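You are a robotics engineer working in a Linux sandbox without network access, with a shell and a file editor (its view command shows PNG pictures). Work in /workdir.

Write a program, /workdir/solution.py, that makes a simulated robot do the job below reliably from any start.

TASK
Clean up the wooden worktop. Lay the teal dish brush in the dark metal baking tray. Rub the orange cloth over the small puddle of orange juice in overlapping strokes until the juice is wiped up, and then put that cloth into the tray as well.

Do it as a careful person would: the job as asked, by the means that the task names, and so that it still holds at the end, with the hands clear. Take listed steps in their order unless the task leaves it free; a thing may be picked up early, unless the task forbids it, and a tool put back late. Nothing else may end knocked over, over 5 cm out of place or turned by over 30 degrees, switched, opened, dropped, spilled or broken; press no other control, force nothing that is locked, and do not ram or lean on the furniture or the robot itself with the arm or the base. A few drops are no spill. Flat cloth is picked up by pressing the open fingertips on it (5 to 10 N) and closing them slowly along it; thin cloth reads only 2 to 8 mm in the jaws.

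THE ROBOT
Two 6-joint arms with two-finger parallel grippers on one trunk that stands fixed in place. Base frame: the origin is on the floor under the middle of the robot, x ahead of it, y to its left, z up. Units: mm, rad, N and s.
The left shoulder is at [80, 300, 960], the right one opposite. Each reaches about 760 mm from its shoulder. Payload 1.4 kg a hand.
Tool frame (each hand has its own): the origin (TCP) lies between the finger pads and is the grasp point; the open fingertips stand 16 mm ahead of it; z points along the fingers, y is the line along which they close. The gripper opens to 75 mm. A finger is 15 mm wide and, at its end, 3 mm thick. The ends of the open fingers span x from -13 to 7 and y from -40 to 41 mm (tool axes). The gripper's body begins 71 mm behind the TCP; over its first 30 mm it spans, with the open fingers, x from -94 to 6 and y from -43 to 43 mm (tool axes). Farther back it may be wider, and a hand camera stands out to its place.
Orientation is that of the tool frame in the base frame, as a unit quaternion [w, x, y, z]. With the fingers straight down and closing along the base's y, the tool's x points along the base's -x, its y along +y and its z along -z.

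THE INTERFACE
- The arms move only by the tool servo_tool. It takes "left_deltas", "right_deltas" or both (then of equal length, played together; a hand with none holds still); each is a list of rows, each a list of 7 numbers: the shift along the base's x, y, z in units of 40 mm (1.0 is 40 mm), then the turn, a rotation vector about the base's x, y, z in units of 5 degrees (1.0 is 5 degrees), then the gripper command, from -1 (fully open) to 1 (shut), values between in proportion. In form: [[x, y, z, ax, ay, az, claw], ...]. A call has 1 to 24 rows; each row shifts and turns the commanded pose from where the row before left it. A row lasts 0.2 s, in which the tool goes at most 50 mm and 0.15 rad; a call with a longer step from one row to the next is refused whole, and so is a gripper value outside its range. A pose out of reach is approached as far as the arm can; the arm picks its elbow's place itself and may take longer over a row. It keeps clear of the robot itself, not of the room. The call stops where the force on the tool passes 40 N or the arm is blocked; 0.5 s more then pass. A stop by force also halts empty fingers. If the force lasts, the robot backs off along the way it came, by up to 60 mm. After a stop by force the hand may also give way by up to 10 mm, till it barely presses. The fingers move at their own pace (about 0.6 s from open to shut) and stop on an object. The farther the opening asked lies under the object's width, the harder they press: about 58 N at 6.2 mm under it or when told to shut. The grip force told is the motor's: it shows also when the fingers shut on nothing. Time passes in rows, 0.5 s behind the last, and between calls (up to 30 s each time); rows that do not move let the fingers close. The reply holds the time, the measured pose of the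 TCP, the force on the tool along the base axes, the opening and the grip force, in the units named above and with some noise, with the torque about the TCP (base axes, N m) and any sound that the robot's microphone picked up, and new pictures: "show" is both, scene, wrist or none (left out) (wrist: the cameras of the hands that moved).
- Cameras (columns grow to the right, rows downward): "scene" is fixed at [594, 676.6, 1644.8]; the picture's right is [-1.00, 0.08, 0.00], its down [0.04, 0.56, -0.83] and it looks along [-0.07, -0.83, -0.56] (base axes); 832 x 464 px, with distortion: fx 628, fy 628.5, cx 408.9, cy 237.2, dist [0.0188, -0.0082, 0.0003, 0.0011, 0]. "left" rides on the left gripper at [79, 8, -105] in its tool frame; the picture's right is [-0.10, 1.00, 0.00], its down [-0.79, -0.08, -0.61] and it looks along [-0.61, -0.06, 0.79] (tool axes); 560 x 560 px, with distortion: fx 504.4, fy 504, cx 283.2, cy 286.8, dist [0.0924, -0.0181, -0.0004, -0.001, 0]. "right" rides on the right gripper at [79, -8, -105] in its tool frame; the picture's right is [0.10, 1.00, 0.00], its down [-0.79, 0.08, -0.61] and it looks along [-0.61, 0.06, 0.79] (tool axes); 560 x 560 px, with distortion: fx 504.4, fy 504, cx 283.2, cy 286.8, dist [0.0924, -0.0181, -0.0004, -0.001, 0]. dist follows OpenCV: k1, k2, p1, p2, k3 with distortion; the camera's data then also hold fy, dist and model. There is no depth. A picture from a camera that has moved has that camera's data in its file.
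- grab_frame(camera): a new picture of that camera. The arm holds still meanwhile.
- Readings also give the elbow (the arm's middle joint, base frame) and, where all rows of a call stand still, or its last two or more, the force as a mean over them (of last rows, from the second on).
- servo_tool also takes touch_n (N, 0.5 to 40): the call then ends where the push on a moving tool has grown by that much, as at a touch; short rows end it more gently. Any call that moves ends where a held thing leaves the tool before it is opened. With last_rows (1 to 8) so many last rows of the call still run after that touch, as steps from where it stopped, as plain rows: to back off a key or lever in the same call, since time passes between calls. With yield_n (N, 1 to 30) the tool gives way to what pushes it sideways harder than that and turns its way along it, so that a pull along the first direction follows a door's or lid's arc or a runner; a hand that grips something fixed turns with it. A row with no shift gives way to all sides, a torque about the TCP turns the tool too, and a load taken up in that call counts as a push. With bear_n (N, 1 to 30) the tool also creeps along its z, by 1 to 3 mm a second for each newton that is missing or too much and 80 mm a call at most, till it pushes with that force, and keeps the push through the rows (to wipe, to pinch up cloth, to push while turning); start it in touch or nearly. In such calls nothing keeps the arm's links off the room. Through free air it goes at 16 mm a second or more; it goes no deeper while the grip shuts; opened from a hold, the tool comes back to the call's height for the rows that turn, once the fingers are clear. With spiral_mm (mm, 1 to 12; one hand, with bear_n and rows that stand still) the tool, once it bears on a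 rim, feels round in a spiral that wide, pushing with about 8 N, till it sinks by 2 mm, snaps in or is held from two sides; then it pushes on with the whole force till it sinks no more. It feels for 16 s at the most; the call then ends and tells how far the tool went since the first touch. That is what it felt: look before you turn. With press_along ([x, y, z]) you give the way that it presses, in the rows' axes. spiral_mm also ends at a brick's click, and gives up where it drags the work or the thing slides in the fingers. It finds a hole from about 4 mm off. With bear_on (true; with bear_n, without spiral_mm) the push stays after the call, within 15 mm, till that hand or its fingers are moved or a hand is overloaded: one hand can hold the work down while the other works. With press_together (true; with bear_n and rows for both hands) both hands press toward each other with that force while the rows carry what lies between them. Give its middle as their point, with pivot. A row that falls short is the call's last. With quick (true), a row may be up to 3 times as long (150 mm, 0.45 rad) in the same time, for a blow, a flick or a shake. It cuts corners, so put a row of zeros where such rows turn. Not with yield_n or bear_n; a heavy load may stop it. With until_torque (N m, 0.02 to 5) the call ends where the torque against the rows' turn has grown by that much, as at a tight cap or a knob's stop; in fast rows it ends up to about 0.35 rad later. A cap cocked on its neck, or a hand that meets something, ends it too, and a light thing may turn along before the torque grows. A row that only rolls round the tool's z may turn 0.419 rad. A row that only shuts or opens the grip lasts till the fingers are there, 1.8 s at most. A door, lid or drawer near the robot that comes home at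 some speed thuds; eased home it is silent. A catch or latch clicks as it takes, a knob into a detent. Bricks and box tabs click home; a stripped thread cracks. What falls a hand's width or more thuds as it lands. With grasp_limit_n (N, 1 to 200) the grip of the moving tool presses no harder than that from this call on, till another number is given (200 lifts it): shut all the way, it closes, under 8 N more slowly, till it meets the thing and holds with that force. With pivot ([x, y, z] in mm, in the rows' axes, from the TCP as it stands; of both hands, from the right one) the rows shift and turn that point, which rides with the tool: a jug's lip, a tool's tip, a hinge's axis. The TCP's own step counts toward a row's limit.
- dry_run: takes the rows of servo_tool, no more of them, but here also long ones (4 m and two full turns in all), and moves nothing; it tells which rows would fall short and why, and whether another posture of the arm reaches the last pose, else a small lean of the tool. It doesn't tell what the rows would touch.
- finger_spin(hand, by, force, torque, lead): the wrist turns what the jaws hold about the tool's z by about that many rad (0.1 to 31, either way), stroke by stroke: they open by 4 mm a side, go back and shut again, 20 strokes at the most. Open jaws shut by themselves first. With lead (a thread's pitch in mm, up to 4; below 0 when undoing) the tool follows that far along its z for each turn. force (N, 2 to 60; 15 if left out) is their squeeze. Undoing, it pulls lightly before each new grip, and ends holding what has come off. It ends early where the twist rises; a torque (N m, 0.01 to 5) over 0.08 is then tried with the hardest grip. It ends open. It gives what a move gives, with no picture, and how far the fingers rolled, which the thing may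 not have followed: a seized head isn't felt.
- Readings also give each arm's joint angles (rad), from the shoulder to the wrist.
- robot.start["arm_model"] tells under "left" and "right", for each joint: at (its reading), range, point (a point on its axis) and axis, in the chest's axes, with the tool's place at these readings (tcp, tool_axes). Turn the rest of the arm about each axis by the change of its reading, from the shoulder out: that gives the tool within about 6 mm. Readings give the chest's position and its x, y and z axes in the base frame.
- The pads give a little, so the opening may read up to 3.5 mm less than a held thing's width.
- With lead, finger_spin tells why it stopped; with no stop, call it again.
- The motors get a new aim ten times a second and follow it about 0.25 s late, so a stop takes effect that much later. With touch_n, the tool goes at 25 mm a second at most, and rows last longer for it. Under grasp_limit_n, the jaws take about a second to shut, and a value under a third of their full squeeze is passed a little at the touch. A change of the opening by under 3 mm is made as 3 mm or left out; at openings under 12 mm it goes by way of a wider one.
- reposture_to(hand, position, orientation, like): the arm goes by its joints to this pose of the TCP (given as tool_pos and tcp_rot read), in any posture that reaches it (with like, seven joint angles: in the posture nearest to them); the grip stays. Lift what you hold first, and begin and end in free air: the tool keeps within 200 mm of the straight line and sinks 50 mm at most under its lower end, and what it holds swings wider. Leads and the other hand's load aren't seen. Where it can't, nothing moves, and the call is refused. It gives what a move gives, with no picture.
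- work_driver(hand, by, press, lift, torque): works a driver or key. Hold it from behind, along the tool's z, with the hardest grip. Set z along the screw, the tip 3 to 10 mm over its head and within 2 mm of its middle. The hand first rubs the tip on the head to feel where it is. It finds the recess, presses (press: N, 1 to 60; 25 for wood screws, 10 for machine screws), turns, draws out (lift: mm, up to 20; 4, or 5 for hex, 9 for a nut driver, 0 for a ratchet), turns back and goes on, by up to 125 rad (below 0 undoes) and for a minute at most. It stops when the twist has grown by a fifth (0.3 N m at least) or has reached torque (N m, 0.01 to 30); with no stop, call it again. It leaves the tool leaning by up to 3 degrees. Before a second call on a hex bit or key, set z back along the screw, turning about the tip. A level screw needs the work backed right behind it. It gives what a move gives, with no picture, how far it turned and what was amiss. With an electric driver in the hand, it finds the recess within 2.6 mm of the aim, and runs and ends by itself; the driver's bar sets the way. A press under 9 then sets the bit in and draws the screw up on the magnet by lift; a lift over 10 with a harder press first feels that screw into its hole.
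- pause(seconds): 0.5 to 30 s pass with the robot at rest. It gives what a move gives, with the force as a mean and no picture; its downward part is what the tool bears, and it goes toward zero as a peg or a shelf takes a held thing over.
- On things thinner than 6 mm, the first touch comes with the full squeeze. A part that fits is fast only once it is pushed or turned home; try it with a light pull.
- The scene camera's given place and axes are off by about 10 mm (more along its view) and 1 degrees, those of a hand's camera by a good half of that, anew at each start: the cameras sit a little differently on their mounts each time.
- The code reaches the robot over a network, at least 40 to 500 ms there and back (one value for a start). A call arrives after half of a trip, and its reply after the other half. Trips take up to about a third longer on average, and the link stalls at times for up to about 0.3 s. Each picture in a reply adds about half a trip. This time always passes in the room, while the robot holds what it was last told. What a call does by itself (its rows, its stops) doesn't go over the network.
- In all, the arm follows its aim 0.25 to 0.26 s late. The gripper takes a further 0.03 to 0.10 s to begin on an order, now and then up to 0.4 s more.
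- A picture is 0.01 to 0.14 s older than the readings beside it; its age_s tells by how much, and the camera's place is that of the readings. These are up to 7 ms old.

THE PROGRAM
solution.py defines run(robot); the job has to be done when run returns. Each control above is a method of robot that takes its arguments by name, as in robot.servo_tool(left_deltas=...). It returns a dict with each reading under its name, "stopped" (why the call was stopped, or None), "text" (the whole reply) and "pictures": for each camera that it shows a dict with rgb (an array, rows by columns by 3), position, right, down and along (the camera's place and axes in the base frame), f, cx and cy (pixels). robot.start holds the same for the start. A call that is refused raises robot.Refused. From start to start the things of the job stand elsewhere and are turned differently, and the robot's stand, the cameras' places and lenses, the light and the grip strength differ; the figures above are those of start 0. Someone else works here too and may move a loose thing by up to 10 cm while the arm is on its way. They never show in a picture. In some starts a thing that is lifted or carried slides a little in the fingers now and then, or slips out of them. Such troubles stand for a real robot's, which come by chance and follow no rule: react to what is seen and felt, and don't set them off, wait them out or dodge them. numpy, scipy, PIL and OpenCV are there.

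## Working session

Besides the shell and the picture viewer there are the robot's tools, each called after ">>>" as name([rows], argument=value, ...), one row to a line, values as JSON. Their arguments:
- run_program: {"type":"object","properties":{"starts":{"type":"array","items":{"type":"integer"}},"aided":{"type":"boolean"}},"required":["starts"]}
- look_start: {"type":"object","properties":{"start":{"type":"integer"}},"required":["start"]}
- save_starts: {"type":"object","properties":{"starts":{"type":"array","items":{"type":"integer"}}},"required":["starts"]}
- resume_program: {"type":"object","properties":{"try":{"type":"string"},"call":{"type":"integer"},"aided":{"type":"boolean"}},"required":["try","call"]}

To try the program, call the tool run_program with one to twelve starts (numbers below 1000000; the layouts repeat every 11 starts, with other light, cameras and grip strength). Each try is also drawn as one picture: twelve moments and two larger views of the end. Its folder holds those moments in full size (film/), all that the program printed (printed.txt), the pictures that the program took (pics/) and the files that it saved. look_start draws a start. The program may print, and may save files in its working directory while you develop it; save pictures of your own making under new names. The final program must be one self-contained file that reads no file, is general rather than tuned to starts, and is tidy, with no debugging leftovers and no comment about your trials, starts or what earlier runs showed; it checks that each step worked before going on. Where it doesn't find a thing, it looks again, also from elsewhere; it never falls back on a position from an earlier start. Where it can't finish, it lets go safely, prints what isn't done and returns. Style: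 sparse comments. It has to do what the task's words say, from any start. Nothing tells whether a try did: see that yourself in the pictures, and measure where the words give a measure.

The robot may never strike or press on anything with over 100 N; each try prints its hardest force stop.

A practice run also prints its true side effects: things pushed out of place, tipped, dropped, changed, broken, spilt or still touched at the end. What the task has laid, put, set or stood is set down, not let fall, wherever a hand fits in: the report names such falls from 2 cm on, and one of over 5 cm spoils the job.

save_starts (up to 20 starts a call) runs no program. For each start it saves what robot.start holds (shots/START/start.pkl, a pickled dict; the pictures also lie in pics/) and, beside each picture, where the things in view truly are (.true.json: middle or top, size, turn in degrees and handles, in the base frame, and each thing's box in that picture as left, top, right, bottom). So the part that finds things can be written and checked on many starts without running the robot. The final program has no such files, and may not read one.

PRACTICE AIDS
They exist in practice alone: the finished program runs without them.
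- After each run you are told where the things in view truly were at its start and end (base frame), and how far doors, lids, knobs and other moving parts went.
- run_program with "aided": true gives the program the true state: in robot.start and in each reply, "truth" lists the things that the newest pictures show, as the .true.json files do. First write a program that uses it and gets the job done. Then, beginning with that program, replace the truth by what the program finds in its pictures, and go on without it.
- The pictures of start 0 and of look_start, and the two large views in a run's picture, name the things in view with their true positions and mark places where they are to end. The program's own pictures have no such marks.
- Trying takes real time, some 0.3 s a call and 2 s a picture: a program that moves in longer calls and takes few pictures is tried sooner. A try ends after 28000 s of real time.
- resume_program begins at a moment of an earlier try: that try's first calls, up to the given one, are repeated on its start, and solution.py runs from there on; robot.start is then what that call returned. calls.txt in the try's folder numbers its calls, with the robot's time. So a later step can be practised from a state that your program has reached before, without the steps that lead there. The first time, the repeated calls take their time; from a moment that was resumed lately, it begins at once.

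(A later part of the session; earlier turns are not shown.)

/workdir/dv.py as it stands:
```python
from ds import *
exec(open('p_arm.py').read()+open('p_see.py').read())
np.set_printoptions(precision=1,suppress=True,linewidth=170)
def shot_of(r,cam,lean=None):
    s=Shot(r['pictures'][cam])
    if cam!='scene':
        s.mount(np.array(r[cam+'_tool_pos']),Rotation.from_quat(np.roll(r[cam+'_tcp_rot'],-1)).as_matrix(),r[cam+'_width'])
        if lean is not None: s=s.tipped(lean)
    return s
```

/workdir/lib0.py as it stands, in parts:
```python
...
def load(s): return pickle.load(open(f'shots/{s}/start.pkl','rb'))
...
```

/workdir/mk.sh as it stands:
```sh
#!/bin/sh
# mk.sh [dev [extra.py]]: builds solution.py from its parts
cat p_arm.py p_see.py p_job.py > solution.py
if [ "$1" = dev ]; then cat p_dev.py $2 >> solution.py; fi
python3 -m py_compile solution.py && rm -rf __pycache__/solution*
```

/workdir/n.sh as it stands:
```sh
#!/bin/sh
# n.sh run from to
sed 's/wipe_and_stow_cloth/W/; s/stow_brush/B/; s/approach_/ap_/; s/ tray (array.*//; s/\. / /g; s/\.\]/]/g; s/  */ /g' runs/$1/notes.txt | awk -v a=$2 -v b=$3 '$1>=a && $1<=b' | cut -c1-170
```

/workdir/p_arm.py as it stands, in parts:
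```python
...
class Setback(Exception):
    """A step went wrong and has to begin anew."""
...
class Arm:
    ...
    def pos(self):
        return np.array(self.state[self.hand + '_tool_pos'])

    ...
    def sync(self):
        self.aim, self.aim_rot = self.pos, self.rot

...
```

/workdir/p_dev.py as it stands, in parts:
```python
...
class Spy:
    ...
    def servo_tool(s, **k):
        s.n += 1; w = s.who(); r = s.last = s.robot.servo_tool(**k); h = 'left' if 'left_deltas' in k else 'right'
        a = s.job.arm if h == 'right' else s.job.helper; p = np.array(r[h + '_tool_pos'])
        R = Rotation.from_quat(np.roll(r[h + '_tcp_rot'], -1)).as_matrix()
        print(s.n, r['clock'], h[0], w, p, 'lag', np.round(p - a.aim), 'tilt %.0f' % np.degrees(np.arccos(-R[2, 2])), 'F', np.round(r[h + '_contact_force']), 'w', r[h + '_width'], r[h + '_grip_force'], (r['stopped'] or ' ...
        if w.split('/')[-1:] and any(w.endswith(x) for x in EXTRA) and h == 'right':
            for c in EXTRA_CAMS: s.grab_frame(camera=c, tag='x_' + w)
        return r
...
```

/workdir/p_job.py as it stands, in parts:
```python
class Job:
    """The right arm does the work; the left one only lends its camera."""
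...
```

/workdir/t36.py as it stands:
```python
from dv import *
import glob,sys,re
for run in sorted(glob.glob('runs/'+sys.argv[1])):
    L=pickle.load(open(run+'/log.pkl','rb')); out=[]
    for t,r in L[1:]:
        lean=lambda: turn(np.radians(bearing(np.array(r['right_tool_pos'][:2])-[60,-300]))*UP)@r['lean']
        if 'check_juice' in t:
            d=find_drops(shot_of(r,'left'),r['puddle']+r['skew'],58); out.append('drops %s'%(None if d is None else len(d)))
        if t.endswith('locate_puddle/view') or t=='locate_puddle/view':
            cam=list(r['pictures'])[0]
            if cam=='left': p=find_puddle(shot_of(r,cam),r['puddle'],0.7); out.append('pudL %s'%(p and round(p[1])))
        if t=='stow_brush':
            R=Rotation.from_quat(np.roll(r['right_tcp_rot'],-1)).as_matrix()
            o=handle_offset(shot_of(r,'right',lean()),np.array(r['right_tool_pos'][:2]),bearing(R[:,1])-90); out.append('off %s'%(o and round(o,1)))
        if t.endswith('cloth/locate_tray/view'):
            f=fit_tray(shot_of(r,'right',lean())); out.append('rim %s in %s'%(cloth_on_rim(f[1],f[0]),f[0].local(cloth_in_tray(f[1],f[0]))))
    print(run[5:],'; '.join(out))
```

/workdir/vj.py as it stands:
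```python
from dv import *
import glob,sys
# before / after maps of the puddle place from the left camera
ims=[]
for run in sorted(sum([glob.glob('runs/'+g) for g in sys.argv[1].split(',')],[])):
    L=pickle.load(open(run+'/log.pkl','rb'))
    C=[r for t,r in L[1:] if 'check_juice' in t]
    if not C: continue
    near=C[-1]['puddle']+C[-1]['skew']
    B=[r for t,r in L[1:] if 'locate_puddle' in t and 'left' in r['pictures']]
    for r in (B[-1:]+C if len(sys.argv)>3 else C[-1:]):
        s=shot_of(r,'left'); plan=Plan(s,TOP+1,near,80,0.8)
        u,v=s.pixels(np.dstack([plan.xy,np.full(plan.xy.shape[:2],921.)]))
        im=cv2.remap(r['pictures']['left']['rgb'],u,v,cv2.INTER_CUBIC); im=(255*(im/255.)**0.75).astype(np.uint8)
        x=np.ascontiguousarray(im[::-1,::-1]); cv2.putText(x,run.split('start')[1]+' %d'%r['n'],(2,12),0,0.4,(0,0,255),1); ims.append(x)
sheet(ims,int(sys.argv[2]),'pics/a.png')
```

>>> run_program(starts=[32,33,36,37,38,39,40,41,42,43,45,46])

```text
start 32: the program ran to its end; ended at 166 s after 90 calls; force stops 0; side effects: none; picture: runs/015_start32/film.png
truly, at the start (base frame, mm): dish brush middle [560.0, -333.0, 930.0], turned -162.0 degrees; baking tray middle [635.0, -162.0, 930.0], turned -180.0 degrees; orange face cloth middle [578.0, 122.0, 923.0], its own corners [[677.0, 18.0, 923.0], [683.0, 216.0, 923.0], [484.0, 222.0, 923.0], [478.0, 25.0, 923.0]], 100% lying open; blue flannel middle [578.0, -548.0, 923.0], its own corners [[709.0, -665.0, 924.0], [697.0, -426.0, 923.0], [455.0, -436.0, 923.0], [467.0, -675.0, 925.0]], 100% lying open; right laundry cupboard door middle [459.0, -449.0, 511.0], turned to 0.0 degrees (shut 0.0, open 100.0)
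truly, at the end (base frame, mm): dish brush middle [630.0, -205.0, 934.0], turned -180.0 degrees; baking tray middle [635.0, -162.0, 930.0], turned 180.0 degrees; orange face cloth middle [639.0, -141.0, 939.0], its own corners [[652.0, -202.0, 927.0], [706.0, -79.0, 933.0], [610.0, -149.0, 927.0], [530.0, -158.0, 927.0]], 44% lying open; blue flannel middle [578.0, -548.0, 923.0], its own corners [[709.0, -665.0, 924.0], [697.0, -426.0, 923.0], [455.0, -436.0, 923.0], [467.0, -675.0, 925.0]], 100% lying open
truly, parts that move: right laundry cupboard door turns from 0 (shut) to 100 (open) degrees: 0 at the start, 0 to 0 on the way, 0 at the end; lantern crank turns from 0 (shut) to 360 (open) degrees: -0 at the start, -0 to -0 on the way, -0 at the end; bottom counters drawer slides from 0 (shut) to 95 (open) mm: 0 at the start, 0 to 0 on the way, 0 at the end; second yellow peg jaw turns from 0 (shut) to 15 (open) degrees: -0 at the start, -0 to -0 on the way, -0 at the end; middle counters drawer slides from 0 (shut) to 95 (open) mm: 0 at the start, 0 to 0 on the way, 0 at the end; second green peg jaw turns from 0 (shut) to 15 (open) degrees: -0 at the start, -0 to -0 on the way, -0 at the end; bottom pads drawer slides from 0 (shut) to 95 (open) mm: 0 at the start, 0 to 0 on the way, 0 at the end; second blue peg jaw turns from 0 (shut) to 15 (open) degrees: -0 at the start, -0 to -0 on the way, -0 at the end
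Done.

start 33: the program ran to its end; ended at 143 s after 88 calls; force stops 0; side effects: none; picture: runs/015_start33/film.png
truly, at the start (base frame, mm): dish brush middle [598.0, -449.0, 930.0], turned 4.0 degrees; baking tray middle [685.0, -262.0, 930.0], turned -180.0 degrees; orange face cloth middle [628.0, 22.0, 923.0], its own corners [[727.0, -82.0, 923.0], [733.0, 116.0, 923.0], [534.0, 122.0, 923.0], [528.0, -75.0, 923.0]], 100% lying open; blue flannel middle [628.0, -648.0, 923.0], its own corners [[759.0, -765.0, 924.0], [747.0, -526.0, 923.0], [505.0, -536.0, 923.0], [517.0, -775.0, 925.0]], 100% lying open
truly, at the end (base frame, mm): dish brush middle [693.0, -319.0, 934.0], turned -1.0 degrees; baking tray middle [685.0, -262.0, 930.0], turned -180.0 degrees; orange face cloth middle [693.0, -233.0, 937.0], its own corners [[771.0, -299.0, 927.0], [735.0, -233.0, 926.0], [737.0, -280.0, 927.0], [582.0, -276.0, 927.0]], 44% lying open; blue flannel middle [628.0, -648.0, 923.0], its own corners [[759.0, -765.0, 924.0], [747.0, -526.0, 923.0], [505.0, -536.0, 923.0], [517.0, -775.0, 925.0]], 100% lying open
truly, parts that move: lantern crank turns from 0 (shut) to 360 (open) degrees: -0 at the start, -0 to -0 on the way, -0 at the end; lantern button slides from 0 (shut) to 2 (open) mm: -0 at the start, -0 to -0 on the way, -0 at the end; right laundry cupboard door turns from 0 (shut) to 100 (open) degrees: 0 at the start, 0 to 0 on the way, 0 at the end; bottom counters drawer slides from 0 (shut) to 95 (open) mm: 0 at the start, 0 to 0 on the way, 0 at the end; middle counters drawer slides from 0 (shut) to 95 (open) mm: 0 at the start, 0 to 0 on the way, 0 at the end; bottom pads drawer slides from 0 (shut) to 95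 (open) mm: 0 at the start, 0 to 0 on the way, 0 at the end; top counters drawer slides from 0 (shut) to 95 (open) mm: 0 at the start, 0 to 0 on the way, 0 at the end; middle pads drawer slides from 0 (shut) to 95 (open) mm: 0 at the start, 0 to 0 on the way, 0 at the end
Done.

start 36: the program ran to its end; ended at 195 s after 100 calls; force stops 0; side effects: none; picture: runs/015_start36/film.png
truly, at the start (base frame, mm): dish brush middle [546.0, -343.0, 930.0], turned 159.0 degrees; baking tray middle [635.0, -162.0, 930.0], turned -180.0 degrees; orange face cloth middle [578.0, 122.0, 923.0], its own corners [[677.0, 18.0, 923.0], [683.0, 216.0, 923.0], [484.0, 222.0, 923.0], [478.0, 25.0, 923.0]], 100% lying open; blue flannel middle [578.0, -548.0, 923.0], its own corners [[709.0, -665.0, 924.0], [697.0, -426.0, 923.0], [455.0, -436.0, 923.0], [467.0, -675.0, 925.0]], 100% lying open; right laundry cupboard door middle [459.0, -449.0, 511.0], turned to 0.0 degrees (shut 0.0, open 100.0)
truly, at the end (base frame, mm): dish brush middle [630.0, -212.0, 934.0], turned -180.0 degrees; baking tray middle [635.0, -162.0, 930.0], turned 180.0 degrees; orange face cloth middle [645.0, -141.0, 940.0], its own corners [[659.0, -153.0, 930.0], [712.0, -115.0, 927.0], [640.0, -158.0, 927.0], [565.0, -167.0, 929.0]], 45% lying open; blue flannel middle [578.0, -548.0, 923.0], its own corners [[709.0, -665.0, 924.0], [697.0, -426.0, 923.0], [455.0, -436.0, 923.0], [467.0, -675.0, 925.0]], 100% lying open
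truly, parts that move: right laundry cupboard door turns from 0 (shut) to 100 (open) degrees: 0 at the start, 0 to 0 on the way, 0 at the end; lantern crank turns from 0 (shut) to 360 (open) degrees: -0 at the start, -0 to -0 on the way, -0 at the end; bottom counters drawer slides from 0 (shut) to 95 (open) mm: 0 at the start, 0 to 0 on the way, 0 at the end; middle counters drawer slides from 0 (shut) to 95 (open) mm: 0 at the start, 0 to 0 on the way, 0 at the end; bottom pads drawer slides from 0 (shut) to 95 (open) mm: 0 at the start, 0 to 0 on the way, 0 at the end; second green peg jaw turns from 0 (shut) to 15 (open) degrees: -0 at the start, -0 to -0 on the way, -0 at the end; top counters drawer slides from 0 (shut) to 95 (open) mm: 0 at the start, 0 to 0 on the way, 0 at the end; top pads drawer slides from 0 (shut) to 95 (open) mm: 0 at the start, 0 to 0 on the way, 0 at the end
Done.

start 37: the program ran to its end; ended at 151 s after 93 calls; force stops 0; side effects: none; picture: runs/015_start37/film.png
truly, at the start (base frame, mm): dish brush middle [590.0, -400.0, 930.0], turned 25.0 degrees; baking tray middle [635.0, -212.0, 930.0], turned -180.0 degrees; orange face cloth middle [578.0, 72.0, 923.0], its own corners [[677.0, -32.0, 923.0], [683.0, 166.0, 923.0], [484.0, 172.0, 923.0], [478.0, -25.0, 923.0]], 100% lying open; blue flannel middle [578.0, -598.0, 923.0], its own corners [[709.0, -715.0, 924.0], [697.0, -476.0, 923.0], [455.0, -486.0, 923.0], [467.0, -725.0, 925.0]], 100% lying open
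truly, at the end (base frame, mm): dish brush middle [635.0, -262.0, 934.0], turned 0.0 degrees; baking tray middle [635.0, -212.0, 930.0], turned 180.0 degrees; orange face cloth middle [630.0, -176.0, 937.0], its own corners [[642.0, -231.0, 927.0], [669.0, -197.0, 927.0], [599.0, -201.0, 927.0], [521.0, -213.0, 927.0]], 44% lying open; blue flannel middle [578.0, -598.0, 923.0], its own corners [[709.0, -715.0, 924.0], [697.0, -476.0, 923.0], [455.0, -486.0, 923.0], [467.0, -725.0, 925.0]], 100% lying open
truly, parts that move: lantern crank turns from 0 (shut) to 360 (open) degrees: -0 at the start, -0 to -0 on the way, -0 at the end; right laundry cupboard door turns from 0 (shut) to 100 (open) degrees: 0 at the start, 0 to 0 on the way, 0 at the end; bottom counters drawer slides from 0 (shut) to 95 (open) mm: 0 at the start, 0 to 0 on the way, 0 at the end; middle counters drawer slides from 0 (shut) to 95 (open) mm: 0 at the start, 0 to 0 on the way, 0 at the end; second green peg jaw turns from 0 (shut) to 15 (open) degrees: -0 at the start, -0 to -0 on the way, -0 at the end; bottom pads drawer slides from 0 (shut) to 95 (open) mm: 0 at the start, 0 to 0 on the way, 0 at the end; second blue peg jaw turns from 0 (shut) to 15 (open) degrees: -0 at the start, -0 to -0 on the way, -0 at the end; top counters drawer slides from 0 (shut) to 95 (open) mm: 0 at the start, 0 to 0 on the way, 0 at the end
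Done.

start 38: the program ran to its end; ended at 155 s after 85 calls; force stops 0; side effects: none; picture: runs/015_start38/film.png
truly, at the start (base frame, mm): dish brush middle [548.0, -376.0, 930.0], turned -170.0 degrees; baking tray middle [635.0, -212.0, 930.0], turned -180.0 degrees; orange face cloth middle [578.0, 72.0, 923.0], its own corners [[677.0, -32.0, 923.0], [683.0, 166.0, 923.0], [484.0, 172.0, 923.0], [478.0, -25.0, 923.0]], 100% lying open; blue flannel middle [578.0, -598.0, 923.0], its own corners [[709.0, -715.0, 924.0], [697.0, -476.0, 923.0], [455.0, -486.0, 923.0], [467.0, -725.0, 925.0]], 100% lying open; right laundry cupboard door middle [459.0, -499.0, 511.0], turned to 0.0 degrees (shut 0.0, open 100.0)
truly, at the end (base frame, mm): dish brush middle [625.0, -253.0, 934.0], turned -179.0 degrees; baking tray middle [635.0, -212.0, 930.0], turned 180.0 degrees; orange face cloth middle [641.0, -193.0, 937.0], its own corners [[703.0, -179.0, 928.0], [737.0, -134.0, 947.0], [671.0, -189.0, 928.0], [558.0, -216.0, 926.0]], 43% lying open; blue flannel middle [578.0, -598.0, 923.0], its own corners [[709.0, -715.0, 924.0], [697.0, -476.0, 923.0], [455.0, -486.0, 923.0], [467.0, -725.0, 925.0]], 100% lying open
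truly, parts that move: right laundry cupboard door turns from 0 (shut) to 100 (open) degrees: 0 at the start, 0 to 0 on the way, 0 at the end; bottom counters drawer slides from 0 (shut) to 95 (open) mm: 0 at the start, 0 to 0 on the way, 0 at the end; middle counters drawer slides from 0 (shut) to 95 (open) mm: 0 at the start, 0 to 0 on the way, 0 at the end; bottom pads drawer slides from 0 (shut) to 95 (open) mm: 0 at the start, 0 to 0 on the way, 0 at the end; middle pads drawer slides from 0 (shut) to 95 (open) mm: 0 at the start, 0 to 0 on the way, 0 at the end; top counters drawer slides from 0 (shut) to 95 (open) mm: 0 at the start, 0 to 0 on the way, 0 at the end; top pads drawer slides from 0 (shut) to 95 (open) mm: 0 at the start, 0 to 0 on the way, 0 at the end; top nuts drawer slides from 0 (shut) to 95 (open) mm: 0 at the start, 0 to 0 on the way, 0 at the end
Done.

start 39: the program ran to its end; ended at 163 s after 88 calls; force stops 0; side effects: none; picture: runs/015_start39/film.png
truly, at the start (base frame, mm): dish brush middle [593.0, -343.0, 930.0], turned 164.0 degrees; baking tray middle [635.0, -162.0, 930.0], turned -180.0 degrees; orange face cloth middle [578.0, 122.0, 923.0], its own corners [[677.0, 18.0, 923.0], [683.0, 216.0, 923.0], [484.0, 222.0, 923.0], [478.0, 25.0, 923.0]], 100% lying open; blue flannel middle [578.0, -548.0, 923.0], its own corners [[709.0, -665.0, 924.0], [697.0, -426.0, 923.0], [455.0, -436.0, 923.0], [467.0, -675.0, 925.0]], 100% lying open; right laundry cupboard door middle [459.0, -449.0, 511.0], turned to 0.0 degrees (shut 0.0, open 100.0)
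truly, at the end (base frame, mm): dish brush middle [627.0, -214.0, 934.0], turned 179.0 degrees; baking tray middle [635.0, -162.0, 930.0], turned 180.0 degrees; orange face cloth middle [638.0, -144.0, 939.0], its own corners [[622.0, -198.0, 927.0], [704.0, -100.0, 936.0], [647.0, -154.0, 927.0], [513.0, -169.0, 927.0]], 44% lying open; blue flannel middle [578.0, -548.0, 923.0], its own corners [[709.0, -665.0, 924.0], [697.0, -426.0, 923.0], [455.0, -436.0, 923.0], [467.0, -675.0, 925.0]], 100% lying open
truly, parts that move: right laundry cupboard door turns from 0 (shut) to 100 (open) degrees: 0 at the start, 0 to 0 on the way, 0 at the end; lantern crank turns from 0 (shut) to 360 (open) degrees: -0 at the start, -0 to -0 on the way, -0 at the end; bottom counters drawer slides from 0 (shut) to 95 (open) mm: 0 at the start, 0 to 0 on the way, 0 at the end; second yellow peg jaw turns from 0 (shut) to 15 (open) degrees: -0 at the start, -0 to -0 on the way, -0 at the end; middle counters drawer slides from 0 (shut) to 95 (open) mm: 0 at the start, 0 to 0 on the way, 0 at the end; second green peg jaw turns from 0 (shut) to 15 (open) degrees: -0 at the start, -0 to -0 on the way, -0 at the end; bottom pads drawer slides from 0 (shut) to 95 (open) mm: 0 at the start, 0 to 0 on the way, 0 at the end; second blue peg jaw turns from 0 (shut) to 15 (open) degrees: -0 at the start, -0 to -0 on the way, -0 at the end
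Done.

start 40: the program ran to its end; ended at 226 s after 136 calls; force stops 0; side effects: none; picture: runs/015_start40/film.png
truly, at the start (base frame, mm): dish brush middle [560.0, -368.0, 930.0], turned -180.0 degrees; baking tray middle [635.0, -162.0, 930.0], turned -180.0 degrees; orange face cloth middle [578.0, 122.0, 923.0], its own corners [[677.0, 18.0, 923.0], [683.0, 216.0, 923.0], [484.0, 222.0, 923.0], [478.0, 25.0, 923.0]], 100% lying open; blue flannel middle [578.0, -548.0, 923.0], its own corners [[709.0, -665.0, 924.0], [697.0, -426.0, 923.0], [455.0, -436.0, 923.0], [467.0, -675.0, 925.0]], 100% lying open; green rechargeable cell middle [630.0, -800.0, 944.0], turned 90.0 degrees; right laundry cupboard door middle [459.0, -449.0, 511.0], turned to 0.0 degrees (shut 0.0, open 100.0)
truly, at the end (base frame, mm): dish brush middle [613.0, -223.0, 934.0], turned 179.0 degrees; baking tray middle [635.0, -162.0, 930.0], turned 180.0 degrees; orange face cloth middle [628.0, -147.0, 937.0], its own corners [[683.0, -160.0, 927.0], [741.0, -159.0, 930.0], [671.0, -109.0, 930.0], [554.0, -191.0, 927.0]], 45% lying open; blue flannel middle [578.0, -548.0, 923.0], its own corners [[709.0, -665.0, 924.0], [697.0, -426.0, 923.0], [455.0, -436.0, 923.0], [467.0, -675.0, 925.0]], 100% lying open
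truly, parts that move: right laundry cupboard door turns from 0 (shut) to 100 (open) degrees: 0 at the start, 0 to 0 on the way, 0 at the end; lantern crank turns from 0 (shut) to 360 (open) degrees: -0 at the start, -0 to -0 on the way, -0 at the end; lantern button slides from 0 (shut) to 2 (open) mm: -0 at the start, -0 to -0 on the way, -0 at the end; bottom counters drawer slides from 0 (shut) to 95 (open) mm: 0 at the start, 0 to 0 on the way, 0 at the end; red peg jaw turns from 0 (shut) to 15 (open) degrees: -0 at the start, -0 to -0 on the way, -0 at the end; second yellow peg jaw turns from 0 (shut) to 15 (open) degrees: -0 at the start, -0 to -0 on the way, -0 at the end; bottom pads drawer slides from 0 (shut) to 95 (open) mm: 0 at the start, 0 to 0 on the way, 0 at the end; second green peg jaw turns from 0 (shut) to 15 (open) degrees: -0 at the start, -0 to -0 on the way, -0 at the end
stow_brush: stopped in row 4 (right hand): the held thing left the tool; the commanded pose is now the measured one
stow_brush: stopped in row 5 (right hand): the held thing left the tool; the commanded pose is now the measured one
Done.

start 41: the program ran to its end; ended at 178 s after 89 calls; force stops 0; side effects: none; picture: runs/015_start41/film.png
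truly, at the start (base frame, mm): dish brush middle [589.0, -465.0, 930.0], turned 3.0 degrees; baking tray middle [685.0, -262.0, 930.0], turned -180.0 degrees; orange face cloth middle [628.0, 22.0, 923.0], its own corners [[727.0, -82.0, 923.0], [733.0, 116.0, 923.0], [534.0, 122.0, 923.0], [528.0, -75.0, 923.0]], 100% lying open; blue flannel middle [628.0, -648.0, 923.0], its own corners [[759.0, -765.0, 924.0], [747.0, -526.0, 923.0], [505.0, -536.0, 923.0], [517.0, -775.0, 925.0]], 100% lying open
truly, at the end (base frame, mm): dish brush middle [686.0, -331.0, 934.0], turned 0.0 degrees; baking tray middle [685.0, -262.0, 930.0], turned 180.0 degrees; orange face cloth middle [700.0, -244.0, 937.0], its own corners [[728.0, -312.0, 927.0], [723.0, -237.0, 926.0], [732.0, -292.0, 927.0], [589.0, -294.0, 931.0]], 44% lying open; blue flannel middle [628.0, -648.0, 923.0], its own corners [[759.0, -765.0, 924.0], [747.0, -526.0, 923.0], [505.0, -536.0, 923.0], [517.0, -775.0, 925.0]], 100% lying open
truly, parts that move: lantern crank turns from 0 (shut) to 360 (open) degrees: -0 at the start, -0 to -0 on the way, -0 at the end; lantern button slides from 0 (shut) to 2 (open) mm: -0 at the start, -0 to -0 on the way, -0 at the end; right laundry cupboard door turns from 0 (shut) to 100 (open) degrees: 0 at the start, 0 to 0 on the way, 0 at the end; bottom counters drawer slides from 0 (shut) to 95 (open) mm: 0 at the start, 0 to 0 on the way, 0 at the end; middle counters drawer slides from 0 (shut) to 95 (open) mm: 0 at the start, 0 to 0 on the way, 0 at the end; bottom pads drawer slides from 0 (shut) to 95 (open) mm: 0 at the start, 0 to 0 on the way, 0 at the end; second green peg jaw turns from 0 (shut) to 15 (open) degrees: -0 at the start, -0 to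 -0 on the way, -0 at the end; top counters drawer slides from 0 (shut) to 95 (open) mm: 0 at the start, 0 to 0 on the way, 0 at the end
Done.

start 42: the program ran to its end; ended at 148 s after 86 calls; force stops 0; side effects: none; picture: runs/015_start42/film.png
truly, at the start (base frame, mm): dish brush middle [565.0, -399.0, 929.0], turned 2.0 degrees; baking tray middle [685.0, -212.0, 930.0], turned -180.0 degrees; orange face cloth middle [628.0, 72.0, 923.0], its own corners [[727.0, -32.0, 923.0], [733.0, 166.0, 923.0], [534.0, 172.0, 923.0], [528.0, -25.0, 923.0]], 100% lying open; blue flannel middle [628.0, -598.0, 923.0], its own corners [[759.0, -715.0, 924.0], [747.0, -476.0, 923.0], [505.0, -486.0, 923.0], [517.0, -725.0, 925.0]], 100% lying open
truly, at the end (base frame, mm): dish brush middle [691.0, -275.0, 934.0], turned 0.0 degrees; baking tray middle [685.0, -212.0, 930.0], turned -180.0 degrees; orange face cloth middle [706.0, -207.0, 937.0], its own corners [[685.0, -260.0, 927.0], [746.0, -198.0, 927.0], [678.0, -183.0, 927.0], [584.0, -227.0, 927.0]], 49% lying open; blue flannel middle [628.0, -598.0, 923.0], its own corners [[759.0, -715.0, 924.0], [747.0, -476.0, 923.0], [505.0, -486.0, 923.0], [517.0, -725.0, 925.0]], 100% lying open
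truly, parts that move: lantern crank turns from 0 (shut) to 360 (open) degrees: -0 at the start, -0 to -0 on the way, -0 at the end; right laundry cupboard door turns from 0 (shut) to 100 (open) degrees: 0 at the start, 0 to 0 on the way, 0 at the end; bottom counters drawer slides from 0 (shut) to 95 (open) mm: 0 at the start, 0 to 0 on the way, 0 at the end; middle counters drawer slides from 0 (shut) to 95 (open) mm: 0 at the start, 0 to 0 on the way, 0 at the end; bottom pads drawer slides from 0 (shut) to 95 (open) mm: 0 at the start, 0 to 0 on the way, 0 at the end; second green peg jaw turns from 0 (shut) to 15 (open) degrees: -0 at the start, -0 to -0 on the way, -0 at the end; top counters drawer slides from 0 (shut) to 95 (open) mm: 0 at the start, 0 to 0 on the way, 0 at the end; middle pads drawer slides from 0 (shut) to 95 (open) mm: 0 at the start, 0 to 0 on the way, 0 at the end
Done.

start 43: the program ran to its end; ended at 198 s after 114 calls; force stops 0; side effects: none; picture: runs/015_start43/film.png
truly, at the start (base frame, mm): dish brush middle [560.0, -333.0, 930.0], turned -162.0 degrees; baking tray middle [635.0, -162.0, 930.0], turned -180.0 degrees; orange face cloth middle [578.0, 122.0, 923.0], its own corners [[677.0, 18.0, 923.0], [683.0, 216.0, 923.0], [484.0, 222.0, 923.0], [478.0, 25.0, 923.0]], 100% lying open; blue flannel middle [578.0, -548.0, 923.0], its own corners [[709.0, -665.0, 924.0], [697.0, -426.0, 923.0], [455.0, -436.0, 923.0], [467.0, -675.0, 925.0]], 100% lying open; right laundry cupboard door middle [459.0, -449.0, 511.0], turned to 0.0 degrees (shut 0.0, open 100.0)
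truly, at the end (base frame, mm): dish brush middle [623.0, -216.0, 934.0], turned -179.0 degrees; baking tray middle [635.0, -162.0, 930.0], turned 180.0 degrees; orange face cloth middle [637.0, -135.0, 939.0], its own corners [[638.0, -179.0, 928.0], [690.0, -81.0, 937.0], [643.0, -134.0, 927.0], [524.0, -182.0, 927.0]], 47% lying open; blue flannel middle [578.0, -548.0, 923.0], its own corners [[709.0, -665.0, 924.0], [697.0, -426.0, 923.0], [455.0, -436.0, 923.0], [467.0, -675.0, 925.0]], 100% lying open
truly, parts that move: right laundry cupboard door turns from 0 (shut) to 100 (open) degrees: 0 at the start, 0 to 0 on the way, 0 at the end; lantern crank turns from 0 (shut) to 360 (open) degrees: -0 at the start, -0 to -0 on the way, -0 at the end; lantern button slides from 0 (shut) to 2 (open) mm: -0 at the start, -0 to -0 on the way, -0 at the end; bottom counters drawer slides from 0 (shut) to 95 (open) mm: 0 at the start, 0 to 0 on the way, 0 at the end; second yellow peg jaw turns from 0 (shut) to 15 (open) degrees: -0 at the start, -0 to -0 on the way, -0 at the end; middle counters drawer slides from 0 (shut) to 95 (open) mm: 0 at the start, 0 to 0 on the way, 0 at the end; second green peg jaw turns from 0 (shut) to 15 (open) degrees: -0 at the start, -0 to -0 on the way, -0 at the end; top counters drawer slides from 0 (shut) to 95 (open) mm: 0 at the start, 0 to 0 on the way, 0 at the end
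stow_brush: stopped in row 10 (right hand): the held thing left the tool; the commanded pose is now the measured one
Done.

start 45: the program ran to its end; ended at 172 s after 88 calls; force stops 0; side effects: none; picture: runs/015_start45/film.png
truly, at the start (base frame, mm): dish brush middle [613.0, -376.0, 930.0], turned -14.0 degrees; baking tray middle [635.0, -212.0, 930.0], turned -180.0 degrees; orange face cloth middle [578.0, 72.0, 923.0], its own corners [[677.0, -32.0, 923.0], [683.0, 166.0, 923.0], [484.0, 172.0, 923.0], [478.0, -25.0, 923.0]], 100% lying open
truly, at the end (base frame, mm): dish brush middle [634.0, -266.0, 934.0], turned 0.0 degrees; baking tray middle [635.0, -212.0, 930.0], turned 180.0 degrees; orange face cloth middle [649.0, -205.0, 939.0], its own corners [[640.0, -213.0, 928.0], [708.0, -201.0, 929.0], [635.0, -159.0, 930.0], [530.0, -217.0, 927.0]], 48% lying open; blue flannel middle [578.0, -598.0, 923.0], its own corners [[709.0, -715.0, 924.0], [697.0, -476.0, 923.0], [455.0, -486.0, 923.0], [467.0, -725.0, 925.0]], 100% lying open
truly, parts that move: bottom counters drawer slides from 0 (shut) to 95 (open) mm: 0 at the start, 0 to 0 on the way, 0 at the end; second yellow peg jaw turns from 0 (shut) to 15 (open) degrees: -0 at the start, -0 to -0 on the way, -0 at the end; middle counters drawer slides from 0 (shut) to 95 (open) mm: 0 at the start, 0 to 0 on the way, 0 at the end; second green peg jaw turns from 0 (shut) to 15 (open) degrees: -0 at the start, -0 to -0 on the way, -0 at the end; top counters drawer slides from 0 (shut) to 95 (open) mm: 0 at the start, 0 to 0 on the way, 0 at the end; top pads drawer slides from 0 (shut) to 95 (open) mm: 0 at the start, 0 to 0 on the way, 0 at the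 end; middle pads drawer slides from 0 (shut) to 95 (open) mm: 0 at the start, 0 to 0 on the way, 0 at the end; green peg jaw turns from 0 (shut) to 15 (open) degrees: -0 at the start, -0 to -0 on the way, -0 at the end
Done.

start 46: the program ran to its end; ended at 168 s after 88 calls; force stops 0; side effects: none; picture: runs/015_start46/film.png
truly, at the start (base frame, mm): dish brush middle [614.0, -416.0, 930.0], turned 170.0 degrees; baking tray middle [685.0, -262.0, 930.0], turned -180.0 degrees; orange face cloth middle [628.0, 22.0, 923.0], its own corners [[727.0, -82.0, 923.0], [733.0, 116.0, 923.0], [534.0, 122.0, 923.0], [528.0, -75.0, 923.0]], 100% lying open; blue flannel middle [628.0, -648.0, 923.0], its own corners [[759.0, -765.0, 924.0], [747.0, -526.0, 923.0], [505.0, -536.0, 923.0], [517.0, -775.0, 925.0]], 100% lying open
truly, at the end (base frame, mm): dish brush middle [694.0, -313.0, 934.0], turned -180.0 degrees; baking tray middle [685.0, -262.0, 930.0], turned 180.0 degrees; orange face cloth middle [687.0, -255.0, 940.0], its own corners [[736.0, -273.0, 929.0], [684.0, -189.0, 934.0], [721.0, -255.0, 927.0], [593.0, -291.0, 927.0]], 35% lying open; blue flannel middle [628.0, -648.0, 923.0], its own corners [[759.0, -765.0, 924.0], [747.0, -526.0, 923.0], [505.0, -536.0, 923.0], [517.0, -775.0, 925.0]], 100% lying open
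truly, parts that move: lantern crank turns from 0 (shut) to 360 (open) degrees: -0 at the start, -0 to -0 on the way, -0 at the end; bottom counters drawer slides from 0 (shut) to 95 (open) mm: 0 at the start, 0 to 0 on the way, 0 at the end; middle counters drawer slides from 0 (shut) to 95 (open) mm: 0 at the start, 0 to 0 on the way, 0 at the end; bottom pads drawer slides from 0 (shut) to 95 (open) mm: 0 at the start, 0 to 0 on the way, 0 at the end; top counters drawer slides from 0 (shut) to 95 (open) mm: 0 at the start, 0 to 0 on the way, 0 at the end; middle pads drawer slides from 0 (shut) to 95 (open) mm: 0 at the start, 0 to 0 on the way, 0 at the end; top pads drawer slides from 0 (shut) to 95 (open) mm: 0 at the start, 0 to 0 on the way, 0 at the end; bottom nuts drawer slides from 0 (shut) to 95 (open) mm: 0 at the start, 0 to 0 on the way, 0 at the end
Done.
```

```bash
cd /workdir && python3 st.py '015_*' | cut -c1-230; python3 t36.py '015_*' | cut -c1-200; python3 vj.py '015_*' 6
```

```text
015_start32 G 88,7 z937; R z942; P [-70. -51.] z940 w5.6; L z952; tray[-6. 10.] br [  0. -43.] len251 ends [-38. -38.] rubs 1
015_start33 G 75,-2 z942; P [-57. -53.] z941 w5.9; L z952; tray[ 6. -3.] br [  6. -59.] len266 ends [-44. -32.] rubs 1
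015_start36 G 109,-1 z945; P [-51. -34.] z948 w6.1; L z962; tray[14.  8.] br [  1. -50.] len252 ends [-39. -37.] rubs 2
015_start37 G 68,-1 z936; P [-68. -62.] z938 w4.4; L z946; tray[-5.  2.] br [ -1. -51.] len268 ends [-37. -39.] rubs 1
015_start38 G 109,2 z948; P [-47. -26.] z952 w5.8; L z963; tray[13. 17.] br [ -6. -42.] len255 ends [-32. -44.] rubs 1
015_start39 G 88,-6 z946; P [-65. -52.] z950 w6.1; L z957; tray[-7. -0.] br [ -3. -53.] len252 ends [-35. -41.] rubs 1
015_start40 G 102,-6 z949; G 112,-7 z948; G 138,27 z951; P [-51. -35.] z956 w6.0; L z961; tray[-1. -9.] br [-17. -62.] len255 ends [-21. -44.] rubs 2
015_start41 G 73,2 z931; P [-52. -62.] z933 w6.2; L z941; tray[  9. -15.] br [ -5. -72.] len274 ends [-33. -35.] rubs 1
015_start42 G 67,-5 z942; R z959; P [-61. -62.] z940 w6.0; L z952; tray[ 5. -8.] br [  4. -64.] len267 ends [-42. -34.] rubs 1
015_start43 G 89,-2 z938; G 182,83 z941; P [-61. -59.] z940 w5.8; L z947; tray[-7.  1.] br [ -9. -55.] len257 ends [-29. -47.] rubs 1
015_start45 G 76,0 z940; P [-59. -54.] z940 w4.4; L z952; tray[4. 1.] br [ -1. -55.] len266 ends [-37. -39.] rubs 1
015_start46 G 89,3 z933; P [-59. -54.] z933 w5.9; L z945; tray[8. 6.] br [ 13. -52.] len260 ends [-51. -25.] rubs 1
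015_start32 off -1.4; pudL 30; drops 0; rim 0.0 in [19.4 20.3]
015_start33 off 2.3; pudL 27; drops 0; rim 0.0 in [ 7.  20.2]
015_start36 off -0.4; pudL 31; drops 49; drops 0; rim 0.0 in [36.  24.2]
015_start37 off -1.1; pudL 28; drops 0; rim 54.0 in [ 7.8 29.6]
015_start38 off 0.2; pudL 31; drops 0; rim 0.0 in [34.4 23.6]
015_start39 off -3.9; pudL 29; drops 0; rim 0.0 in [16.1 18.9]
015_start40 off 5.1; off 2.9; off 0.8; pudL 31; drops 46; drops 0; rim 0.0 in [12.8 17.4]
015_start41 off 2.5; pudL 28; drops 0; rim 3.0 in [30.4 11.6]
015_start42 off 2.7; pudL 29; drops 0; rim 2.0 in [38.   9.3]
015_start43 off -1.7; off -1.4; pudL 31; drops 0; rim 0.0 in [17.  25.4]
015_start45 off 0.0; pudL 31; drops 0; rim 0.0 in [32.7 15.1]
015_start46 off 2.4; pudL 37; drops 0; rim 0.0 in [27.3  6.3]
```

View /workdir/pics/a.png

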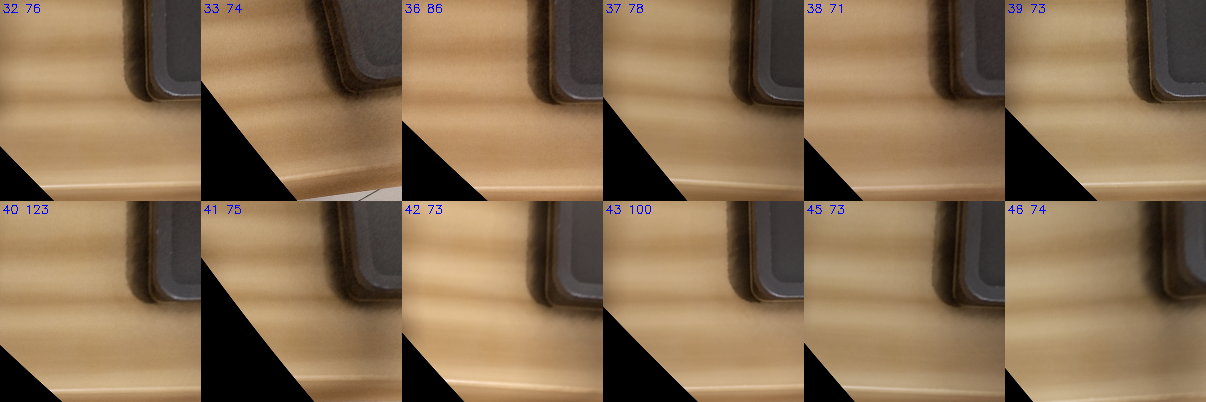

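```bash
cd /workdir && ./n.sh 015_start42 11 36; echo; ./n.sh 015_start33 22 38; echo; ./n.sh 015_start41 22 38
```

```text
11 15.9 r B [ 467.9 -410.9 995.4] lag [-4 0 0] tilt 38 F [-6 2 -3] w 56.0 0.2 
12 17.3 r B/settle [ 509.7 -407.9 974.8] lag [-5 0 -0] tilt 38 F [-7 2 -2] w 56.0 0.2 
13 18.2 r B/settle [ 514.8 -409.1 976.3] lag [-3 -1 1] tilt 38 F [-5 1 -2] w 56.0 0.1 
14 18.2 PIC right B
15 19.6 r B/touch_down [ 509.1 -407.1 970.2] lag [ 3 -2 6] tilt 37 F [ 5 -1 3] w 56.0 0.1 
16 20.4 r B/touch_down [ 505.4 -405.6 961.8] lag [-1 -0 3] tilt 36 F [ 5 -2 3] w 56.0 0.0 
17 21.5 r B/touch_down [ 505.8 -405.3 955.3] lag [-0 -0 5] tilt 36 F [ 1 -1 2] w 56.0 0.1 
18 22.3 r B/touch_down [ 504.7 -405 948.7] lag [-1 0 5] tilt 36 F [ 1 -1 2] w 56.0 0.0 
19 23.1 r B/touch_down [ 505.6 -405.3 943.3] lag [-0 -0 6] tilt 36 F [ 1 -1 2] w 56.0 0.1 
20 23.9 r B/touch_down [ 505.3 -405.3 938.4] lag [-1 -0 7] tilt 36 F [ 0 -1 3] w 56.0 0.0 
21 24.8 r B/touch_down [ 505.4 -405.4 938.1] lag [-0 -0 11] tilt 36 F [ 1 -1 5] w 55.9 0.1 
22 25.8 r B/touch_down [ 505.2 -406.4 937.2] lag [ 6 -3 19] tilt 36 F [-4 2 4] w 55.9 0.1 
23 26.6 r B [ 512.1 -406.5 941.2] lag [-3 0 1] tilt 38 F [-4 1 -1] w 56.0 0.1 
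24 28.3 r B/grip [ 512.4 -406.5 941.2] lag [-2 0 1] tilt 38 F [-2 1 0] w 15.3 55.1 
25 29.7 r B/settle [ 511.8 -406.6 969.9] lag [-3 0 -9] tilt 37 F [-1 1 -3] w 14.6 55.2 
26 30.5 r B/settle [ 513.5 -406.4 977.9] lag [-3 0 -7] tilt 37 F [-6 1 -5] w 14.6 54.9 
27 33.9 r B/settle [ 639.7 -275.1 979.9] lag [-2 -1 1] tilt 38 F [-14 -1 -5] w 14.6 55.1 
28 35.1 r B/touch_down [ 633 -276.7 966.1] lag [-1 -2 1] tilt 35 F [ 7 -0 2] w 14.6 55.3 
29 36.1 r B/touch_down [ 634.7 -275.3 958.4] lag [ 1 -1 7] tilt 36 F [-1 -1 2] w 14.7 55.1 
30 37.2 r B/touch_down [ 635.9 -275.2 958.6] lag [ 3 -1 15] tilt 37 F [11 -1 8] w 14.6 55.3 
31 38.2 r B/touch_down [ 635.5 -275.6 957.8] lag [ 9 -1 25] tilt 37 F [4 0 6] w 14.6 54.9 
32 39.0 r B [ 639.3 -274.9 958.4] lag [-3 -1 1] tilt 38 F [-13 -1 -4] w 14.6 55.0 
33 41.3 r B/release/grip [ 639.3 -276.3 959.1] lag [-3 -2 1] tilt 38 F [ 0 -0 -1] w 39.6 0.0 
34 43.3 r B/release [ 610.1 -277 1032.1] lag [ 2 -0 -8] tilt 39 F [12 1 5] w 39.6 0.1 
35 45.4 r B/release/grip [ 610.3 -277.5 1031.5] lag [ 2 -1 -9] tilt 39 F [-0 -0 0] w 74.6 0.2 
36 47.0 r B/locate_tray/view [ 477.3 -237.3 1073.6] lag [ 0 -2 -5] tilt 22 F [-6 -2 -5] w 74.6 0.0 

22 24.3 r B/touch_down [ 546.9 -453.4 939.4] lag [ 7 -3 21] tilt 36 F [-6 2 2] w 55.8 0.1 
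23 25.1 r B [ 551.6 -454.2 942 ] lag [-3 -0 -0] tilt 37 F [ 2 -0 1] w 56.1 0.1 
24 26.5 r B/grip [ 554.2 -454.7 942.7] lag [-1 -1 0] tilt 38 F [ 3 -1 2] w 15.2 57.8 
25 27.9 r B/settle [ 551.2 -454.3 973 ] lag [-4 -0 -8] tilt 37 F [-4 1 -3] w 15.2 58.2 
26 28.7 r B/settle [ 553.6 -453.9 983.4] lag [-4 -0 -3] tilt 38 F [-5 2 -2] w 15.2 57.4 
27 31.5 r B/settle [ 640.2 -319.3 979.7] lag [-4 -1 -2] tilt 39 F [-16 -1 -5] w 15.2 58.0 
28 32.5 r B/settle [ 645.3 -319 976.3] lag [-2 -2 -6] tilt 39 F [14 -1 4] w 15.2 57.7 
29 33.9 r B/touch_down [ 635.5 -318.9 964.3] lag [-1 -1 3] tilt 36 F [ 2 -0 2] w 15.2 58.3 
30 35.0 r B/touch_down [ 638.7 -318.9 953.4] lag [ 2 -1 4] tilt 36 F [12 -1 4] w 15.2 58.2 
31 36.0 r B/touch_down [ 644.1 -319.1 949.1] lag [ 8 -1 11] tilt 38 F [ 8 -1 4] w 15.2 57.6 
32 36.8 r B/touch_down [ 645.2 -319.1 948.1] lag [ 9 -1 14] tilt 38 F [8 0 4] w 15.2 57.5 
33 37.7 r B/touch_down [ 644.7 -318.9 947.3] lag [16 -1 25] tilt 38 F [ 1 -0 3] w 15.2 58.0 
34 38.5 r B [ 647.7 -318.3 947.3] lag [ 3 -0 -0] tilt 39 F [-7 0 -2] w 15.2 58.0 
35 39.9 r B/release/grip [ 643.9 -318.3 947 ] lag [-1 -0 -0] tilt 38 F [-6 0 -2] w 40.3 0.1 
36 41.9 r B/release [ 614.8 -317.9 1019.2] lag [ 2 1 -9] tilt 38 F [ 6 -0 1] w 40.3 0.1 
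37 43.5 r B/release/grip [ 614.4 -318 1018.5] lag [ 1 1 -10] tilt 38 F [-5 1 -2] w 74.9 0.0 
38 44.9 r B/locate_tray/view [ 479.9 -271.1 1076.3] lag [ 2 1 -3] tilt 23 F [ 4 -0 2] w 74.9 0.2 

22 31.2 r B [ 542.4 -465.2 931.4] lag [-5 0 -2] tilt 37 F [ 3 -1 1] w 56.0 0.1 
23 33.2 r B/grip [ 542.5 -465 931.3] lag [-5 1 -2] tilt 37 F [ 2 -2 0] w 15.4 53.3 
24 34.9 r B/settle [ 543.4 -465 962.9] lag [-4 1 -9] tilt 37 F [-7 3 -4] w 15.4 53.2 
25 36.0 r B/settle [ 545.8 -466.5 975.3] lag [-4 -1 -2] tilt 38 F [-6 2 -3] w 15.4 53.3 
26 39.3 r B/settle [ 637.2 -327.5 971.2] lag [-3 -1 -1] tilt 38 F [-12 0 -6] w 15.4 53.1 
27 40.8 r B/touch_down [ 630.5 -327.5 960.3] lag [-1 -1 4] tilt 35 F [1 0 2] w 15.1 52.8 
28 42.0 r B/touch_down [ 629.3 -327.5 944.9] lag [-2 -1 -0] tilt 34 F [4 0 2] w 15.1 53.2 
29 43.5 r B/touch_down [ 638.4 -327.4 937.1] lag [ 7 -1 7] tilt 37 F [ 7 -1 3] w 15.1 53.4 
30 44.8 r B/touch_down [ 639.4 -327.5 934.8] lag [ 8 -1 13] tilt 38 F [ 8 -1 5] w 15.1 53.1 
31 46.2 r B/touch_down [ 639.3 -328.4 934 ] lag [16 -2 25] tilt 38 F [-1 1 3] w 15.1 52.9 
32 47.4 r B [ 639.4 -328.6 935.2] lag [-1 -2 1] tilt 38 F [-3 -1 -0] w 15.1 53.4 
33 49.1 r B/release/grip [ 639.7 -329.7 935.5] lag [-0 -3 2] tilt 39 F [ 4 -1 1] w 40.0 0.0 
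34 51.4 r B/release [ 611.8 -329 1013.2] lag [ 3 -1 -4] tilt 38 F [ 9 -0 3] w 40.3 0.0 
35 52.9 r B/release/grip [ 611.2 -329.1 1013 ] lag [ 2 -1 -4] tilt 38 F [ 7 -0 2] w 75.0 0.1 
36 54.7 r B/locate_tray/view [ 482.4 -279.4 1073 ] lag [ 3 -3 -6] tilt 22 F [ 9 -0 5] w 75.0 0.0 
37 54.7 PIC right B/locate_tray/view
38 54.7 PIC scene locate_puddle/search
```

```bash
cd /workdir && ls runs/015_start42/film runs/015_start42; sed -n 26,36p runs/015_start42/calls.txt | cut -c1-250
```

```text
runs/015_start42:
calls.txt
film
film.png
log.pkl
notes.txt
pics
printed.txt
solution.py

runs/015_start42/film:
00_0s.png
01_10s.png
02_17s.png
03_34s.png
04_45s.png
05_54s.png
06_65s.png
07_81s.png
08_99s.png
09_123s.png
10_139s.png
11_148s.png
26 30.5 s servo_tool
27 33.9 s servo_tool
28 35.1 s servo_tool
29 36.1 s servo_tool
30 37.2 s servo_tool
31 38.2 s servo_tool
32 39.0 s servo_tool
33 41.3 s servo_tool
34 43.3 s servo_tool
35 45.4 s servo_tool
36 47.0 s servo_tool
```

View /workdir/runs/015_start42/film.png

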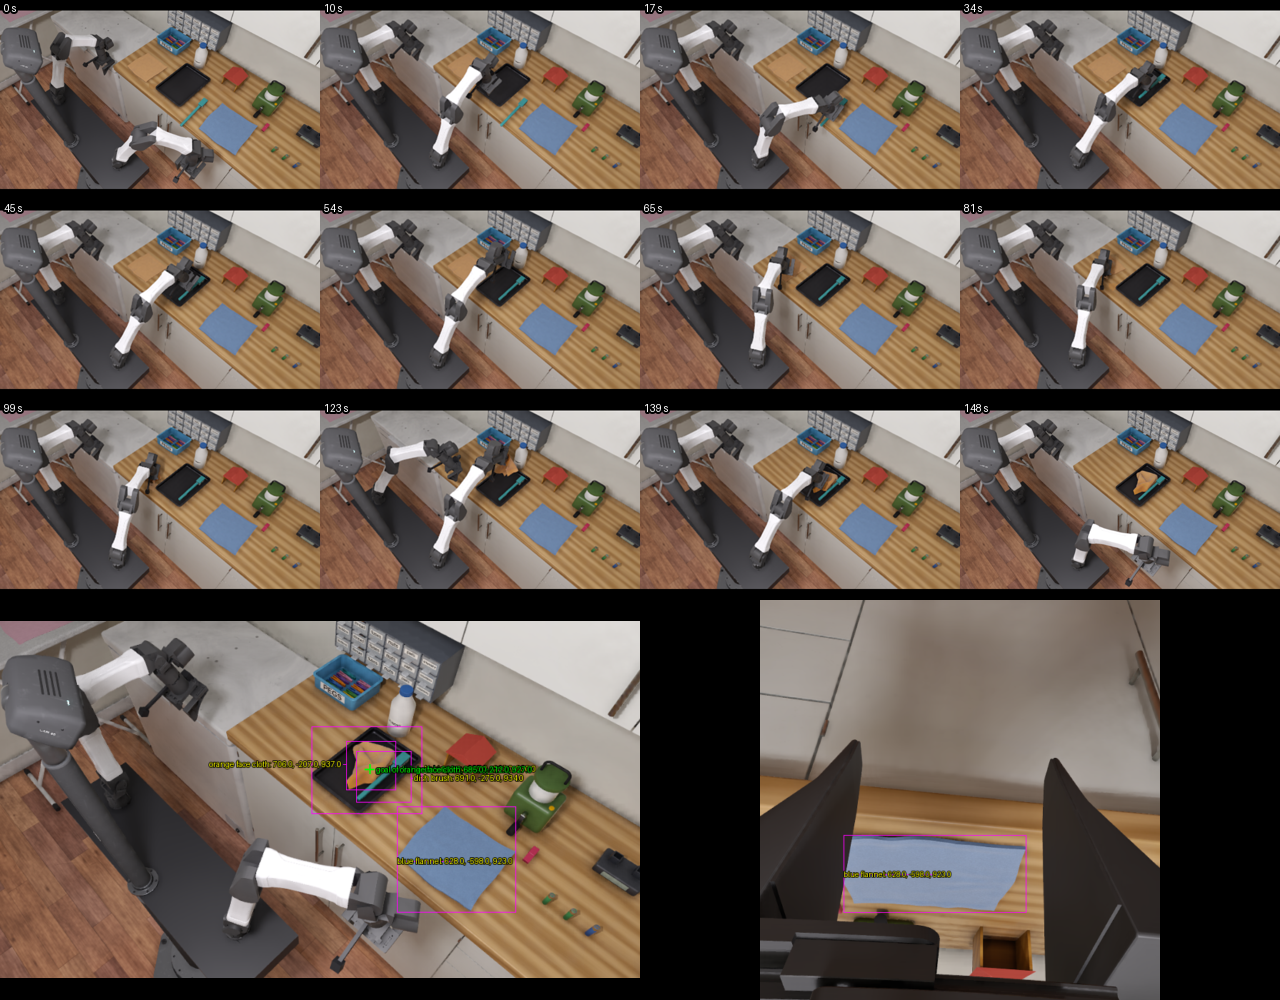

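```bash
cd /workdir && cat > p_fault.py <<'E'


import os
FAULT = {}
def _drop(job):
    a = job.arm; raw = a.robot
    raw.servo_tool(show='none', right_deltas=[[0,0,0,0,0,0,-0.5]]*4 + [[0,0,0.3,0,0,0,-0.5]]*2)
    a.state = raw.servo_tool(show='none', right_deltas=[[0,0,0,0,0,0,1]]*5)
    a.sync(); job.last_seen = a.pos[:2]
    print('FAULT drop at', a.pos, a.width)
    raise Setback('injected: the held thing left the tool')
def _once(name):
    if FAULT.get(name): FAULT[name] = False; return True
_lift, _hang, _carry, _berth, _lay, _appr = Job.lift_cloth, Job.hang, Job.carry, Job.berth, Job.lay_down, Job.approach_cloth
def lift_cloth(s):
    _lift(s)
    if _once('lift'): _drop(s)
    if s.rubs and _once('lift2'): _drop(s)
def hang(s):
    _hang(s)
    if s.arm.holding and _once('hang'): _drop(s)
def carry(s, *p, step):
    _carry(s, *p, step=step)
    if step == 16 and _once('rub'): _drop(s)
    if step == 20 and _once('start'): _drop(s)
def berth(s, along):
    g = _berth(s, along)
    if s.arm.holding and _once('tray1'): g = g + [-40, -50]; print('FAULT berth')
    if s.arm.holding and _once('tray3'): g = g + [-20, 150]; print('FAULT berth')
    return g
def lay_down(s, end, heading):
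    if _once('tray2'): end = end + [-50, 70]; print('FAULT lay')
    return _lay(s, end, heading)
def approach_cloth(s):
    if _once('stale'): s.last_seen = s.last_seen + [-70, -70]; print('FAULT stale')
    return _appr(s)
Job.lift_cloth, Job.hang, Job.carry, Job.berth, Job.lay_down, Job.approach_cloth = lift_cloth, hang, carry, berth, lay_down, approach_cloth
_run2 = run
def run(robot):
    key = tuple(np.round(robot.start['pictures']['scene']['position'], 1))
    FAULT.update({k: True for k in PLAN.get(key, [])}); print(FAULT)
    _run2(robot)
E
python3 - <<'E'
import pickle,numpy as np
plan={32:['lift'],33:['hang'],36:['rub'],37:['lift2'],38:['start'],39:['tray1','stale'],41:['tray2'],45:['tray3']}
d={}
for n,f in plan.items():
    L=pickle.load(open(f'/workdir/runs/015_start{n}/log.pkl','rb'))
    d[tuple(float(x) for x in np.round(L[0][1]['pictures']['scene']['position'],1))]=f
open('/workdir/p_fault.py','a').write('PLAN = %r\n'%d); print(d)
E
./mk.sh dev p_fault.py
```

```text
{(529.5, 1009.1, 1714.2): ['lift'], (-79.3, -552.2, 1760.3): ['hang'], (264.2, 640.5, 1570.1): ['rub'], (100.5, -408.3, 1822.2): ['lift2'], (373.1, -974.1, 1566.7): ['start'], (67.1, 732.1, 1925.6): ['tray1', 'stale'], (53.1, -567.6, 1867.3): ['tray2'], (478.9, -603.4, 1787.1): ['tray3']}
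```

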